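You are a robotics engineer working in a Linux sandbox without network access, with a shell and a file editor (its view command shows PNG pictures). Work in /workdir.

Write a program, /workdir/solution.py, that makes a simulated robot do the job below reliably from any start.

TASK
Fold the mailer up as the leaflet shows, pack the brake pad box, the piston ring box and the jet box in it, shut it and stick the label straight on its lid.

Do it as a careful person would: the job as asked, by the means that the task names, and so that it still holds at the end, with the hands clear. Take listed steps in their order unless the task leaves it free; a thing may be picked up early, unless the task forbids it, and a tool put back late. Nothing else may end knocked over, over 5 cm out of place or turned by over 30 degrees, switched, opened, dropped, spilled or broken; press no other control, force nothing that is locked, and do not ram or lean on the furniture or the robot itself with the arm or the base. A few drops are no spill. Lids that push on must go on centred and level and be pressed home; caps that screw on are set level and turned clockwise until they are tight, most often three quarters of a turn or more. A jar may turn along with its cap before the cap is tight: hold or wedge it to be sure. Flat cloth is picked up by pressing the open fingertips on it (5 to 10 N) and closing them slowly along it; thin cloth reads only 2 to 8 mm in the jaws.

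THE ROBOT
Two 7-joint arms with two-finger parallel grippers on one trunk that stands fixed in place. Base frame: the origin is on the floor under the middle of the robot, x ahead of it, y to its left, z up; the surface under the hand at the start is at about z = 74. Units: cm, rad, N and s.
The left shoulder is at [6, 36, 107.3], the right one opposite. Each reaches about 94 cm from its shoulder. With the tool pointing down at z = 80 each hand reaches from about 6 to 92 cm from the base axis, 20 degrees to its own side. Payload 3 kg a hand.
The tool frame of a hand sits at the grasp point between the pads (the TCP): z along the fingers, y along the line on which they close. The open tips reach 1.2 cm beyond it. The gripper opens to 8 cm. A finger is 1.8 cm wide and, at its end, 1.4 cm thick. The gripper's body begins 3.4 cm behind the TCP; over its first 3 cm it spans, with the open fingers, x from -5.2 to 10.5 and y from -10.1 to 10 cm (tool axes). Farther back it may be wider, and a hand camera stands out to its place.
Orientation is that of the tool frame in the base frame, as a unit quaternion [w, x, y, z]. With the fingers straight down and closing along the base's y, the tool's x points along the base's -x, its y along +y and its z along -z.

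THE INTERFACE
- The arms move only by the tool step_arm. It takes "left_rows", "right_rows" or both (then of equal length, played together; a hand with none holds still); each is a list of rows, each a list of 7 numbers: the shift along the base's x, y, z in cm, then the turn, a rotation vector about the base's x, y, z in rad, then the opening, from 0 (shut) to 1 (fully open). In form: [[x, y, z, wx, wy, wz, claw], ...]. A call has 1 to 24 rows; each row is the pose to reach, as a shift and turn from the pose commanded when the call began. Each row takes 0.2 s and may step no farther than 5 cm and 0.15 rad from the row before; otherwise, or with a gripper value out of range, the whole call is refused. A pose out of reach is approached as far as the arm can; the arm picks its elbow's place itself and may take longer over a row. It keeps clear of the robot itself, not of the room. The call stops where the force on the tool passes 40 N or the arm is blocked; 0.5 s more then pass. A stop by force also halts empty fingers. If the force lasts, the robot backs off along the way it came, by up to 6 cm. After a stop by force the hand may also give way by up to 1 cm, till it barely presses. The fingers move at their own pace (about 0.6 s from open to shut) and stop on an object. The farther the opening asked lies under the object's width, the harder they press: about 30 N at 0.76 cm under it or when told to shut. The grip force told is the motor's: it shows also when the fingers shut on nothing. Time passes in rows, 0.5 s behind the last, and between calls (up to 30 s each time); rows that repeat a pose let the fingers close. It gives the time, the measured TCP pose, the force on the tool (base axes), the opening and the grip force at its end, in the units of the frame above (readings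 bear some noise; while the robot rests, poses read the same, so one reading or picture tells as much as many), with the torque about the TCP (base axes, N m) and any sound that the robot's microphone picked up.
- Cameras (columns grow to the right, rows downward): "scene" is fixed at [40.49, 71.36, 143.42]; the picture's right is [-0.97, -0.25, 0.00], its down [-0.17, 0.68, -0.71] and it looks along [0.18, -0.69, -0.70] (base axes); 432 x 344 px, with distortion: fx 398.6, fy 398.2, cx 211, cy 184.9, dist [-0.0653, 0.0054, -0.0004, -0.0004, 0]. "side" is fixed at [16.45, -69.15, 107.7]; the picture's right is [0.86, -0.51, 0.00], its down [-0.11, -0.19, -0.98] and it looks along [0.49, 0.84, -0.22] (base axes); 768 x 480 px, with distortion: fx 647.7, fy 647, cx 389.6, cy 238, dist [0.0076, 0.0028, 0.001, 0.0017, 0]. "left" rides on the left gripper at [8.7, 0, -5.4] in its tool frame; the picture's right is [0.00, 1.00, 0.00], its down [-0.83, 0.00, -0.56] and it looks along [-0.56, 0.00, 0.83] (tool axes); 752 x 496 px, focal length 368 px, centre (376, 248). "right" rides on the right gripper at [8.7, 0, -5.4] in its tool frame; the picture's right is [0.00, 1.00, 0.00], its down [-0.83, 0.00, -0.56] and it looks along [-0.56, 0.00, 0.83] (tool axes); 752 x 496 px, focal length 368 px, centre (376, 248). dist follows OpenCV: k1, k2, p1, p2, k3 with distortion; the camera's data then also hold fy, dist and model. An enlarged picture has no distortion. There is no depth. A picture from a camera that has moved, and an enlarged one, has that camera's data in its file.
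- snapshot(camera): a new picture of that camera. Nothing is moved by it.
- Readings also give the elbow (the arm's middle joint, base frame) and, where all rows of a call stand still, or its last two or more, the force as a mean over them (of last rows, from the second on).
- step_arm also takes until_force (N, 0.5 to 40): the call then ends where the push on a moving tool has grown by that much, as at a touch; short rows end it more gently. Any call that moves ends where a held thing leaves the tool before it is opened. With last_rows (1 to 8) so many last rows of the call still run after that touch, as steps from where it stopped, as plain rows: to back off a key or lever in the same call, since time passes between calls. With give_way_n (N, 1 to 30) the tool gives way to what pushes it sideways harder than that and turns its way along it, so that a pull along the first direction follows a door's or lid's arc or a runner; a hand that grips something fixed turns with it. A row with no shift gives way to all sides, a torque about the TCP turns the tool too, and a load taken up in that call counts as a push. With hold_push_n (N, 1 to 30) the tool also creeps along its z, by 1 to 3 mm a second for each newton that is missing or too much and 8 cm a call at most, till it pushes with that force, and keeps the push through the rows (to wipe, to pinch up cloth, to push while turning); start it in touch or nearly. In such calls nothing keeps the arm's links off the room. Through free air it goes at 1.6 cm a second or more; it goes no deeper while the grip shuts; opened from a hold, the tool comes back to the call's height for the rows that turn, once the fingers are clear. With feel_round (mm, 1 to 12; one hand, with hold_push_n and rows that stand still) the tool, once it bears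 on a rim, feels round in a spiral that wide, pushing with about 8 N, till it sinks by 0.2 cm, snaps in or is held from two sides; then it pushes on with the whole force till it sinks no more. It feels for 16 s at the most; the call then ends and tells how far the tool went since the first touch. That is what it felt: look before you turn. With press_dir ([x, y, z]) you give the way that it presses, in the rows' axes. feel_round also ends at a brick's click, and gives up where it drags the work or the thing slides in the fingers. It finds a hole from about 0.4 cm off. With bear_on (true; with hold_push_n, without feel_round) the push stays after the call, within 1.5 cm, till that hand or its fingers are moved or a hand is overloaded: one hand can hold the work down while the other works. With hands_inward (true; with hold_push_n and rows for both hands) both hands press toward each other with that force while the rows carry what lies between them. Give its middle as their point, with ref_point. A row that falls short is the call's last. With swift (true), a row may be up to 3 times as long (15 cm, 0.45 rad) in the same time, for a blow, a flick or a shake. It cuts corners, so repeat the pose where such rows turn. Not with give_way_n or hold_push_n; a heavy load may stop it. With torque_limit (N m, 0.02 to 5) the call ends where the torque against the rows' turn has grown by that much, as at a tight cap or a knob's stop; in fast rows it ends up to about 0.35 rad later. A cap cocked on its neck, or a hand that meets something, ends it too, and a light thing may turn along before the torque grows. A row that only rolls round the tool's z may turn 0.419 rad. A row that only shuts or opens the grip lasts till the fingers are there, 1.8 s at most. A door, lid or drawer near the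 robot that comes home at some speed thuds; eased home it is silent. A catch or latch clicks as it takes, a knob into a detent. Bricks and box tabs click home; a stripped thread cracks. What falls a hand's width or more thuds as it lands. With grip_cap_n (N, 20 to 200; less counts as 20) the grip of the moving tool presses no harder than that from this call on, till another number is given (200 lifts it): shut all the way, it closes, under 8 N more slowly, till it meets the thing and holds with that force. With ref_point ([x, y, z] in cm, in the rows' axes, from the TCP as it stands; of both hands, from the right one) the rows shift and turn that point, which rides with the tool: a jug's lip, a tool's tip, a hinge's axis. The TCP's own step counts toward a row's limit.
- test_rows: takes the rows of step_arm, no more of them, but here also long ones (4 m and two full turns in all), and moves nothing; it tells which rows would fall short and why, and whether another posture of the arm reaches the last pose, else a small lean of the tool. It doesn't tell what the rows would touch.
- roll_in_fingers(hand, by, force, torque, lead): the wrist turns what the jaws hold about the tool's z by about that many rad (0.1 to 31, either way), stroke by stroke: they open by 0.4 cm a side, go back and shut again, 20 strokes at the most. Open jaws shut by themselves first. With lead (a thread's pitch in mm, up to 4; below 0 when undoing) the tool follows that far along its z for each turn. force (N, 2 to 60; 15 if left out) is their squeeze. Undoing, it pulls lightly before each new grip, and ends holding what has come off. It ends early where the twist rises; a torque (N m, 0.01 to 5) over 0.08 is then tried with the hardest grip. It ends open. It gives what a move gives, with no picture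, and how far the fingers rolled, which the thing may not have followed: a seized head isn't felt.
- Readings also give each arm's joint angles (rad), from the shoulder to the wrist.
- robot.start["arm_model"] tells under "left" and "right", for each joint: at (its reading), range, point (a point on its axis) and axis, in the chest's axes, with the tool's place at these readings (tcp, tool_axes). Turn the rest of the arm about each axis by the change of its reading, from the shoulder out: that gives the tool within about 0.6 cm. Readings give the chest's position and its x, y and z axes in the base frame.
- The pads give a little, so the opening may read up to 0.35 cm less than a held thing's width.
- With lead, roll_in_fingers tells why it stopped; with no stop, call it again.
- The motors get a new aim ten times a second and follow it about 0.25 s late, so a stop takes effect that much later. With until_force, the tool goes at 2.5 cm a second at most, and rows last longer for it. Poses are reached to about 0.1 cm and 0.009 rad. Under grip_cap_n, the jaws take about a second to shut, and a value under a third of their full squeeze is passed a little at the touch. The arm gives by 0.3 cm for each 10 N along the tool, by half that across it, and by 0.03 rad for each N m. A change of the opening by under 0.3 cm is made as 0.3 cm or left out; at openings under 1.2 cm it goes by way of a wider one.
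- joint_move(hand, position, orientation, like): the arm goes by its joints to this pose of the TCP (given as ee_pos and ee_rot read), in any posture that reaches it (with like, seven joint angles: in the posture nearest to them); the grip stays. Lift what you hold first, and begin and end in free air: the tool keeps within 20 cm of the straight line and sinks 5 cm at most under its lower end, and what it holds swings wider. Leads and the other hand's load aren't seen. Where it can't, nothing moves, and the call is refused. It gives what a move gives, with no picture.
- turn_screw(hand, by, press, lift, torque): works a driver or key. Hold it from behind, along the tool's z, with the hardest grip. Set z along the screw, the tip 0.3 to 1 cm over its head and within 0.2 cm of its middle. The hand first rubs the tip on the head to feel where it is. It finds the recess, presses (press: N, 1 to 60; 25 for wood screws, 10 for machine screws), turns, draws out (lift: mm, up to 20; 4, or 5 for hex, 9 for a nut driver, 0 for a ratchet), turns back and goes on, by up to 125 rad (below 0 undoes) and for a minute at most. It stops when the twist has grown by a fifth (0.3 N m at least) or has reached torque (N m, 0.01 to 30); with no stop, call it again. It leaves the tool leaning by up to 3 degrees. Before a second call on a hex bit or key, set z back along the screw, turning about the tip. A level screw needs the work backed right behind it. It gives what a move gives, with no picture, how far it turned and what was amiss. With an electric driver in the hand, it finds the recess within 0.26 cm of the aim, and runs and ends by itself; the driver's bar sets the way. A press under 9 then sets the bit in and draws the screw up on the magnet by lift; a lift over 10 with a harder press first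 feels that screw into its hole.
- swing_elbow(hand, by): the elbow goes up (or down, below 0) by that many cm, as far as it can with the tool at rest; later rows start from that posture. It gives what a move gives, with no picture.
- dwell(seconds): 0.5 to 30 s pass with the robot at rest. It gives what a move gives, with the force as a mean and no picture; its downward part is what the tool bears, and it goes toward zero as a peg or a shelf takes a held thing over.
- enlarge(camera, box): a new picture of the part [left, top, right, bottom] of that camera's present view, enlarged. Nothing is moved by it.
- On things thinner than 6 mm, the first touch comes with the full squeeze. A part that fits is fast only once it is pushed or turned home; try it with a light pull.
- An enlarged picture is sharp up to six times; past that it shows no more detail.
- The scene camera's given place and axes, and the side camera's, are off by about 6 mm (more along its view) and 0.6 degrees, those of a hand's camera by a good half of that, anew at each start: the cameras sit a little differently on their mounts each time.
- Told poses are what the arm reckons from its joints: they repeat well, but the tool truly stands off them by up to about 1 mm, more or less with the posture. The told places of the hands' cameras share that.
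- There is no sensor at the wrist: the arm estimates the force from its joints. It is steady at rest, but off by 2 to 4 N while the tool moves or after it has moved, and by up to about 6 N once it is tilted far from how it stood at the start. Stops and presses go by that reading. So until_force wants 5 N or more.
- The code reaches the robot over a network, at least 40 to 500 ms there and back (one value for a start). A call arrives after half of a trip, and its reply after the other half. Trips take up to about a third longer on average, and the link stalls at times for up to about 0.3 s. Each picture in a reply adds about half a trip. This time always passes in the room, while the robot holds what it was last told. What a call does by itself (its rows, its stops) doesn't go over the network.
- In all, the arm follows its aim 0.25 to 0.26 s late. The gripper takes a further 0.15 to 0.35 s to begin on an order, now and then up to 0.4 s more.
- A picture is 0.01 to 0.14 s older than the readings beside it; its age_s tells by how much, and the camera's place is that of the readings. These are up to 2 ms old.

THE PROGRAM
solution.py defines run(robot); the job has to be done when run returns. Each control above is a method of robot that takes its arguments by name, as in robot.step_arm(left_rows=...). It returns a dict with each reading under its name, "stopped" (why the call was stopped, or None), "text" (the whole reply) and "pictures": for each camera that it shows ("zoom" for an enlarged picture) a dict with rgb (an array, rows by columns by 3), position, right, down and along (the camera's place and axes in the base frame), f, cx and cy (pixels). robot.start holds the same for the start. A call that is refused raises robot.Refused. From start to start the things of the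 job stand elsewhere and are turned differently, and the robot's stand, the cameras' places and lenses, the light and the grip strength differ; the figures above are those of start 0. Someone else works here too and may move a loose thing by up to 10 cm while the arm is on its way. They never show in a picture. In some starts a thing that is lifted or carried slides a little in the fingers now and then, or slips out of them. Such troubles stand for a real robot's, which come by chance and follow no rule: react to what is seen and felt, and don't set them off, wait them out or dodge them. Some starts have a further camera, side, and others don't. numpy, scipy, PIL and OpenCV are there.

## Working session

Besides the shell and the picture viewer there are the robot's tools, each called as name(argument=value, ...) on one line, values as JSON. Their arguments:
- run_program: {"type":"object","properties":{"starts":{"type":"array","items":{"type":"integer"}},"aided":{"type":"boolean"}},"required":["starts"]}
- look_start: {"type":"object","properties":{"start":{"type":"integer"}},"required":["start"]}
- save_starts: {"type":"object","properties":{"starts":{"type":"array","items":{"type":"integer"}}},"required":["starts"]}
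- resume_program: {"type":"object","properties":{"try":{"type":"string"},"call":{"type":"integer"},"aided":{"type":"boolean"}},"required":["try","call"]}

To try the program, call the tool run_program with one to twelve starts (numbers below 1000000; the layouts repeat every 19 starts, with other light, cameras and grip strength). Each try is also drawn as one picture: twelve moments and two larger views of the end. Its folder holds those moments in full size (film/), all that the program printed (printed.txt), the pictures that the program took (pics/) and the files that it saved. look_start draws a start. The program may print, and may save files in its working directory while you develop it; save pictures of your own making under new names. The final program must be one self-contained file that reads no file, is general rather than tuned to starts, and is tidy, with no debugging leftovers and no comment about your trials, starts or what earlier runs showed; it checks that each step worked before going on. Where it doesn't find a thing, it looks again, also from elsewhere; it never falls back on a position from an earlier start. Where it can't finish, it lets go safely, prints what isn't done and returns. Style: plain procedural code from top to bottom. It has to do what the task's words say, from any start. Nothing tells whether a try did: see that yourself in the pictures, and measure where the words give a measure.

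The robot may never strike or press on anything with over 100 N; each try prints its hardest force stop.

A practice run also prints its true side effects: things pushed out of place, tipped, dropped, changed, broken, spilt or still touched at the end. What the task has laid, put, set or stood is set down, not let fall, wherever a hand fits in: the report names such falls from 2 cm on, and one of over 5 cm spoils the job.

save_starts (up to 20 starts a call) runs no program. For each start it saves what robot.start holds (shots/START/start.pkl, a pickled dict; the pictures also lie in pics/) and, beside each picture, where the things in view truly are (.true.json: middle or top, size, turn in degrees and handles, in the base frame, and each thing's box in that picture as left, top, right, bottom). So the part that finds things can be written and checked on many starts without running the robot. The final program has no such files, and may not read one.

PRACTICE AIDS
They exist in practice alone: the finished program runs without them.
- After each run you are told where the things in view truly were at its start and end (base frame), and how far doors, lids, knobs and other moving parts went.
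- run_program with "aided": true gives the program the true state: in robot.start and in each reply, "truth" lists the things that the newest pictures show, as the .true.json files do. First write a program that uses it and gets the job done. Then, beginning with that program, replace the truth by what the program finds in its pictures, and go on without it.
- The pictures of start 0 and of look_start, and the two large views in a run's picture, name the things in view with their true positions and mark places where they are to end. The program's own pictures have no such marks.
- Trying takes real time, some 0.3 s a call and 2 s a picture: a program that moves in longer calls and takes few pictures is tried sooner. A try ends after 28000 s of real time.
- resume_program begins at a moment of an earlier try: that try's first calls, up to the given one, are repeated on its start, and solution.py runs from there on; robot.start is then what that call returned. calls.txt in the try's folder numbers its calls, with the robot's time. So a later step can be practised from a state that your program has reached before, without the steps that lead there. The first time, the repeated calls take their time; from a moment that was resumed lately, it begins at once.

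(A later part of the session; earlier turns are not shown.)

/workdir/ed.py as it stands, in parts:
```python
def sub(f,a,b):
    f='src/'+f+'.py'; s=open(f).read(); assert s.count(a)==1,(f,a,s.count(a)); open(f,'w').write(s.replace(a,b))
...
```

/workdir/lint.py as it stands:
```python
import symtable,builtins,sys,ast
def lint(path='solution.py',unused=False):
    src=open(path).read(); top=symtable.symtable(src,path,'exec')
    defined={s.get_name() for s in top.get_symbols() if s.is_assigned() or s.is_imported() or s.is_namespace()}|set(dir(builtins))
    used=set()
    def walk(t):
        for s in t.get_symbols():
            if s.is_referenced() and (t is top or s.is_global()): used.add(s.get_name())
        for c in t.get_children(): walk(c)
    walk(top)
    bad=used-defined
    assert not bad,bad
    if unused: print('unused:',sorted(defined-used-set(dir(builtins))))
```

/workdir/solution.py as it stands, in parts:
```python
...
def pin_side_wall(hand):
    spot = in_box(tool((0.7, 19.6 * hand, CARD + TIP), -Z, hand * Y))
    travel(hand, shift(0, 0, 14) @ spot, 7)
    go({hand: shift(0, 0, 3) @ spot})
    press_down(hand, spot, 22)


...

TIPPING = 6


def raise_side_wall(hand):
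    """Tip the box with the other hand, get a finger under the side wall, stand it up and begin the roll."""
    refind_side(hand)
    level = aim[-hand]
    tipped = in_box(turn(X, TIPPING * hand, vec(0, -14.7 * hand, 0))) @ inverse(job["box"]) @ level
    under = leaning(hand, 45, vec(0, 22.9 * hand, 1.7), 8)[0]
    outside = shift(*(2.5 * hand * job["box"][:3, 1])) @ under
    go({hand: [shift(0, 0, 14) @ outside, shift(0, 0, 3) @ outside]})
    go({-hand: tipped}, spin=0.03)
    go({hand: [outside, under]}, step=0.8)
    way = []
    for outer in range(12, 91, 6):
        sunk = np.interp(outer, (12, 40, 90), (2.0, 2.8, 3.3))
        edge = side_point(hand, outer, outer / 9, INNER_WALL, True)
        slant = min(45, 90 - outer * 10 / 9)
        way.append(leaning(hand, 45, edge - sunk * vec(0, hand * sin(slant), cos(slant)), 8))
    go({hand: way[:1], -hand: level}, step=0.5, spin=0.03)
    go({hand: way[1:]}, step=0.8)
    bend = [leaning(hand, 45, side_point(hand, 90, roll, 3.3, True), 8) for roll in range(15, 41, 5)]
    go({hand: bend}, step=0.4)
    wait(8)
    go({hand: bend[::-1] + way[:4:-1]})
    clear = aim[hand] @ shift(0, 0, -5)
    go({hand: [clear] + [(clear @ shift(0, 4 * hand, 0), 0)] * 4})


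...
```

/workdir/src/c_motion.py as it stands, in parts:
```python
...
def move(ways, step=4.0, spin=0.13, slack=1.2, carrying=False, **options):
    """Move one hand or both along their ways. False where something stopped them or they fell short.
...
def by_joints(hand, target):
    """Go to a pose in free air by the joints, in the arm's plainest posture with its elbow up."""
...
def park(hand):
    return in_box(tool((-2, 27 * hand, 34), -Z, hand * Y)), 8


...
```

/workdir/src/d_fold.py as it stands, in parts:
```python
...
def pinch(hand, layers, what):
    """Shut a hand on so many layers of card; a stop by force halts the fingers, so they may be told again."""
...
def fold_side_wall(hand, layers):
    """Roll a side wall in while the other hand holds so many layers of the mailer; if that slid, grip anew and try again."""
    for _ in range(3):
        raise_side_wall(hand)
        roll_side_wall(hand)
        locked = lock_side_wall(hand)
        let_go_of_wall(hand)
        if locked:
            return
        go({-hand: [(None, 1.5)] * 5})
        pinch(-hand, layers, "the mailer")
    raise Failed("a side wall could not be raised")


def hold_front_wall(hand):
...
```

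```bash
cd /workdir && cat src/h_run.py; cat src/x_exp.py | head -80; cat final.py; cat ed.py
```

```text
# ---------------------------------------------------------------- the job

def fold_mailer():
    survey()
    locate_label()
    drag_to_edge()
    take_front_wall()
    crease_back_wall()
    fold_front_ears()
    fold_back_ears()
    fold_side_wall(RIGHT, 2)
    hold_front_wall(RIGHT)
    release_back_wall(LEFT)
    slide_back()
    fold_side_wall(LEFT, 1)
    make_room()
    let_go_of_front_wall(RIGHT)


def shut_mailer():
    move_mailer_in()
    fold_wings()
    fold_flap(LEFT)
    release_wing(RIGHT)
    lower_lid(LEFT)
    push_lid_down(LEFT)
    go_park(LEFT)


def label_mailer():
    take_label()
    look_into_mailer(LEFT)
    go_park(LEFT)
    lay_label()
    press_label()
    check_label()


def let_go():
    """Set down a box that is still held, open the fingers and draw both hands clear."""
    pins.clear()
    for hand in (LEFT, RIGHT):
        aim[hand] = measured(hand)
    if jaws[LEFT] == 0 and opening(LEFT) > 3:
        set_down()
    for hand in (LEFT, RIGHT):
        set_jaws(hand, min(8, opening(hand) + 2))
        move({hand: aim[hand] @ shift(0, 0, -6)}, step=1.0)
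        move({hand: shift(0, 0, 10) @ aim[hand]}, step=2.0)


def run(robot):
    begin(robot)
    left_to_do = ["folding the mailer", "packing the boxes", "shutting the lid", "sticking the label on"]
    try:
        fold_mailer()
        left_to_do.pop(0)
        pack()
        left_to_do.pop(0)
        shut_mailer()
        left_to_do.pop(0)
        label_mailer()
        print("The mailer is folded, packed, shut and labelled.")
    except (Failed, robot.Refused, ValueError) as trouble:
        print(f"Stopped because {trouble}. Not done: {', '.join(left_to_do)}.")
        let_go()


def lab(tag, pic=True):
    note(tag, at=(-1, -2, 8), r=8, pic=pic)
    t = DEV["truth"].get("label")
    if t: print("     label", np.round(apply(inverse(label_place()), t["centre"]), 2), round(t["yaw"] + 90 - yaw_of(job["box"]), 1), round(t["tilt"]))


def tab(tag, hand=RIGHT):
    n = NAME[hand]
    if not DEV.get("notes", True): return
    o = state["robot"].enlarge(camera="scene", box=[0, 0, 432, 344])
    T = {t["name"]: t for t in o.get("truth", [])}; save_ck(str(DEV["n"]))
    a, b, c = (T.get("mailer %s %s" % (n, k), {"now": 0})["now"] for k in ("outer wall", "wall top", "inner wall"))
    print("[%d] %s o%.1f t%.1f i%.1f | F%s w%.2f z%.2f clicks %d" % (DEV["n"], tag, a, b, c, np.round(force(hand)).astype(int), opening(hand), measured(hand)[2, 3] - TIP - 74, state["sounds"].count("click")))


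def force(hand):
    return np.array(state["reply"][NAME[hand] + "_contact_force"], float)


def fail_first():
    real = raise_side_wall
    def fake(hand):
        globals().update(TIPPING=0.3, raise_side_wall=real)
        real(hand)
        globals().update(TIPPING=6)
    globals().update(raise_side_wall=fake)
import glob,re,ast
src=''.join(open(f).read() for f in sorted(glob.glob('src/[a-h]_*.py')))
src=''.join(l for l in src.splitlines(True) if not re.match(r'\s*(note|tab|arms|lab)\(',l))
src=src.replace('job["edge"], contrast = find_table_edge','job["edge"], _ = find_table_edge')
compile(src,'solution.py','exec'); open('solution.py','w').write(src); print(len(src.splitlines()),'lines')
import lint; lint.lint(unused=True)
def sub(f,a,b):
    f='src/'+f+'.py'; s=open(f).read(); assert s.count(a)==1,(f,a,s.count(a)); open(f,'w').write(s.replace(a,b))
def redef(f,name,new):
    import re
    f='src/'+f+'.py'; s=open(f).read(); m=re.search(r'^def '+name+r'\(.*?(?=^\S|\Z)',s,re.S|re.M); 
    m=re.search(r'^def '+name+r'\(.*?\n(?=\n\n\S|\Z)',s,re.S|re.M); assert m,name
    open(f,'w').write(s[:m.start()]+new.strip('\n')+'\n'+s[m.end():])
```

```bash
cd /workdir && python3 - <<'E'
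exec(open('ed.py').read())
sub('d_fold','''        pinch(-hand, layers, "the mailer")
''','''        pinch(-hand, layers, "the mailer")
        move({hand: park(hand)})
        by_joints(hand, park(hand)[0])
''')
E
python3 build.py "fail_first;fold_side_wall(RIGHT,2);hold_front_wall(RIGHT);release_back_wall(LEFT);slide_back;fail_first( );fold_side_wall(LEFT,1)" 093_start113 fold_back_ears; cat build.py | head -40; ls runs | tail -8
```

```text
resume 093_start113 call 197
import sys,glob,pickle,base64,zlib
# usage: build.py "stage1;stage2" [try ck] [opts]
ALL='survey;locate_label;drag_to_edge;take_front_wall;crease_back_wall;fold_front_ears;fold_back_ears;fold_side_wall(RIGHT,2);hold_front_wall(RIGHT);release_back_wall(LEFT);slide_back;fold_side_wall(LEFT,1);make_room;let_go_of_front_wall(RIGHT);pack;move_mailer_in;fold_wings;fold_flap(LEFT);release_wing(RIGHT);lower_lid(LEFT);push_lid_down(LEFT);go_park(LEFT);take_label;look_into_mailer(LEFT);go_park( LEFT);lay_label;press_label;check_label'.split(';')
def expand(t):
    if '..' not in t: return [t]
    a,b=t.split('..'); return ALL[ALL.index(a) if a else 0:ALL.index(b)+1 if b else None]
stages=[x for t in sys.argv[1].split(';') for x in expand(t)]; res=''; opts='{}'
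rest=sys.argv[2:]
if rest and rest[-1].startswith('{'): opts=rest.pop()
if rest:
    raw=open(f'runs/{rest[0]}/ck_{rest[1]}.pkl','rb').read(); res=base64.b64encode(zlib.compress(raw)).decode(); print('resume',rest[0],'call',pickle.loads(raw)['n'])
src=''.join(open(f).read() for f in sorted(glob.glob('src/[a-x]_*.py')))+open('src/z_dev.py').read()
src+=f'\nSTAGES={stages!r}\nRESUME={res!r}\nOPTS={opts}\n'
compile(src,'solution.py','exec'); open('solution.py','w').write(src)
import lint; lint.lint()
099_start131
099_start132
100_start130
101_start129
102_start130
103_start129
104_start110
105_start113
```

resume_program(try="093_start113", call=197, aided=true)

```text
start 113: the program ran to its end; ended at 808 s after 148 calls; force stops 0; side effects: parcel front is still touched; picture: runs/106_start113/film.png
truly, at the start (base frame, cm): mailer middle [36.3, -1.9, 74.1], turned -100.0 degrees; brake pad box middle [52.9, 22.3, 74.9], turned -3.0 degrees; mailer inside top [36.7, -2.0, 74.3], turned -100.0 degrees; piston ring box middle [65.9, 21.7, 74.8], turned -139.0 degrees; jet box middle [59.7, 13.0, 74.8], turned -101.0 degrees; label middle [51.9, -28.8, 81.5], turned -112.0 degrees; label feeder middle [55.6, -30.3, 77.7], turned -112.0 degrees; mailer right lid wing middle [53.3, -16.4, 74.1], turned to 0.0 degrees (shut 90.0, open 0.0); mailer right back ear middle [43.6, -15.6, 74.1], turned to 0.0 degrees (shut 90.0, open 0.0); mailer tuck flap middle [64.3, -6.8, 74.1], turned to -0.0 degrees (shut 90.0, open 0.0); mailer lid middle [55.2, -5.2, 74.1], turned to -0.0 degrees (shut 90.0, open 0.0); mailer left inner wall middle [40.0, 18.9, 74.1], turned to 0.0 degrees (shut 90.0, open 0.0); mailer left wall top middle [39.3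, 15.1, 74.1], turned to 0.0 degrees (shut 90.0, open 0.0); mailer back wall middle [45.9, -3.6, 74.1], turned to -0.0 degrees (shut 90.0, open 0.0); mailer leaflet middle [82.6, -3.0, 88.5], turned -90.0 degrees; mailer left outer wall middle [38.6, 11.3, 74.1], turned to 0.0 degrees (shut 90.0, open 0.0)
truly, at the end (base frame, cm): mailer middle [38.2, -1.9, 74.2], turned -87.0 degrees; brake pad box middle [52.9, 22.3, 74.9], turned -3.0 degrees; mailer inside top [38.6, -1.9, 74.3], turned -87.0 degrees; piston ring box middle [65.9, 21.7, 74.8], turned -139.0 degrees; jet box middle [59.7, 13.0, 74.8], turned -101.0 degrees; label middle [51.9, -28.8, 81.5], turned -112.0 degrees; mailer right front ear middle [35.3, -11.5, 77.6], turned to 89.6 degrees (shut 90.0, open 0.0); mailer left wall top middle [37.8, 7.6, 81.3], turned to 89.3 degrees (shut 90.0, open 0.0); mailer left lid wing middle [44.1, 9.8, 87.3], turned to -0.9 degrees (shut 90.0, open 0.0); mailer right inner wall middle [38.6, -11.0, 77.8], turned to 89.9 degrees (shut 90.0, open 0.0); mailer right wall top middle [38.7, -11.4, 81.3], turned to 89.5 degrees (shut 90.0, open 0.0); mailer right outer wall middle [38.7, -11.7, 77.7], turned to 89.6 degrees (shut 90.0, open 0.0); mailer front wall middle [32.1, -2.2, 77.7], turned to 90.3 degrees (shut 90.0, open 0.0); mailer left inner wall middle [37.8, 7.2, 77.8], turned to 90.1 degrees (shut 90.0, open 0.0); mailer left outer wall middle [37.7, 8.0, 77.7], turned to 89.6 degrees (shut 90.0, open 0.0); mailer right back ear middle [42.1, -11.2, 77.6], turned to 89.5 degrees (shut 90.0, open 0.0)
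truly, parts that move: mailer right lid wing turns from 90 (shut) to 0 (open) degrees: 0 at the start, -0.8 to 0 on the way, -0.8 at the end; mailer right back ear turns from 90 (shut) to 0 (open) degrees: 0 at the start, 0 to 96.5 on the way, 89.5 at the end; mailer tuck flap turns from 90 (shut) to 0 (open) degrees: -0 at the start, -0 to -0 on the way, -0 at the end; mailer lid turns from 90 (shut) to 0 (open) degrees: -0 at the start, -7.4 to -0 on the way, -1 at the end; mailer left inner wall turns from 90 (shut) to 0 (open) degrees: 0 at the start, 0 to 109.1 on the way, 90.1 at the end; mailer left wall top turns from 90 (shut) to 0 (open) degrees: 0 at the start, -0.3 to 99.3 on the way, 89.3 at the end; mailer back wall turns from 90 (shut) to 0 (open) degrees: -0 at the start, -0 to 88.7 on the way, 88.1 at the end; mailer left outer wall turns from 90 (shut) to 0 (open) degrees: 0 at the start, 0 to 90.4 on the way, 89.6 at the end
DONE 345
```

```bash
cd /workdir && cp -r src bak/src_106 && python3 - <<'E'
exec(open('ed.py').read())
sub('d_fold','''TIPPING = 6


''','')
sub('d_fold','TIPPING * hand','6 * hand')
E
python3 final.py && cp solution.py bak/final_107.py && grep -n -i -E "note\(|DEV|truth|fail_first|TIPPING|pickle|open\(" solution.py; awk 'length>140' solution.py | wc -l
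```

```text
1804 lines
unused: ['run']
0
```

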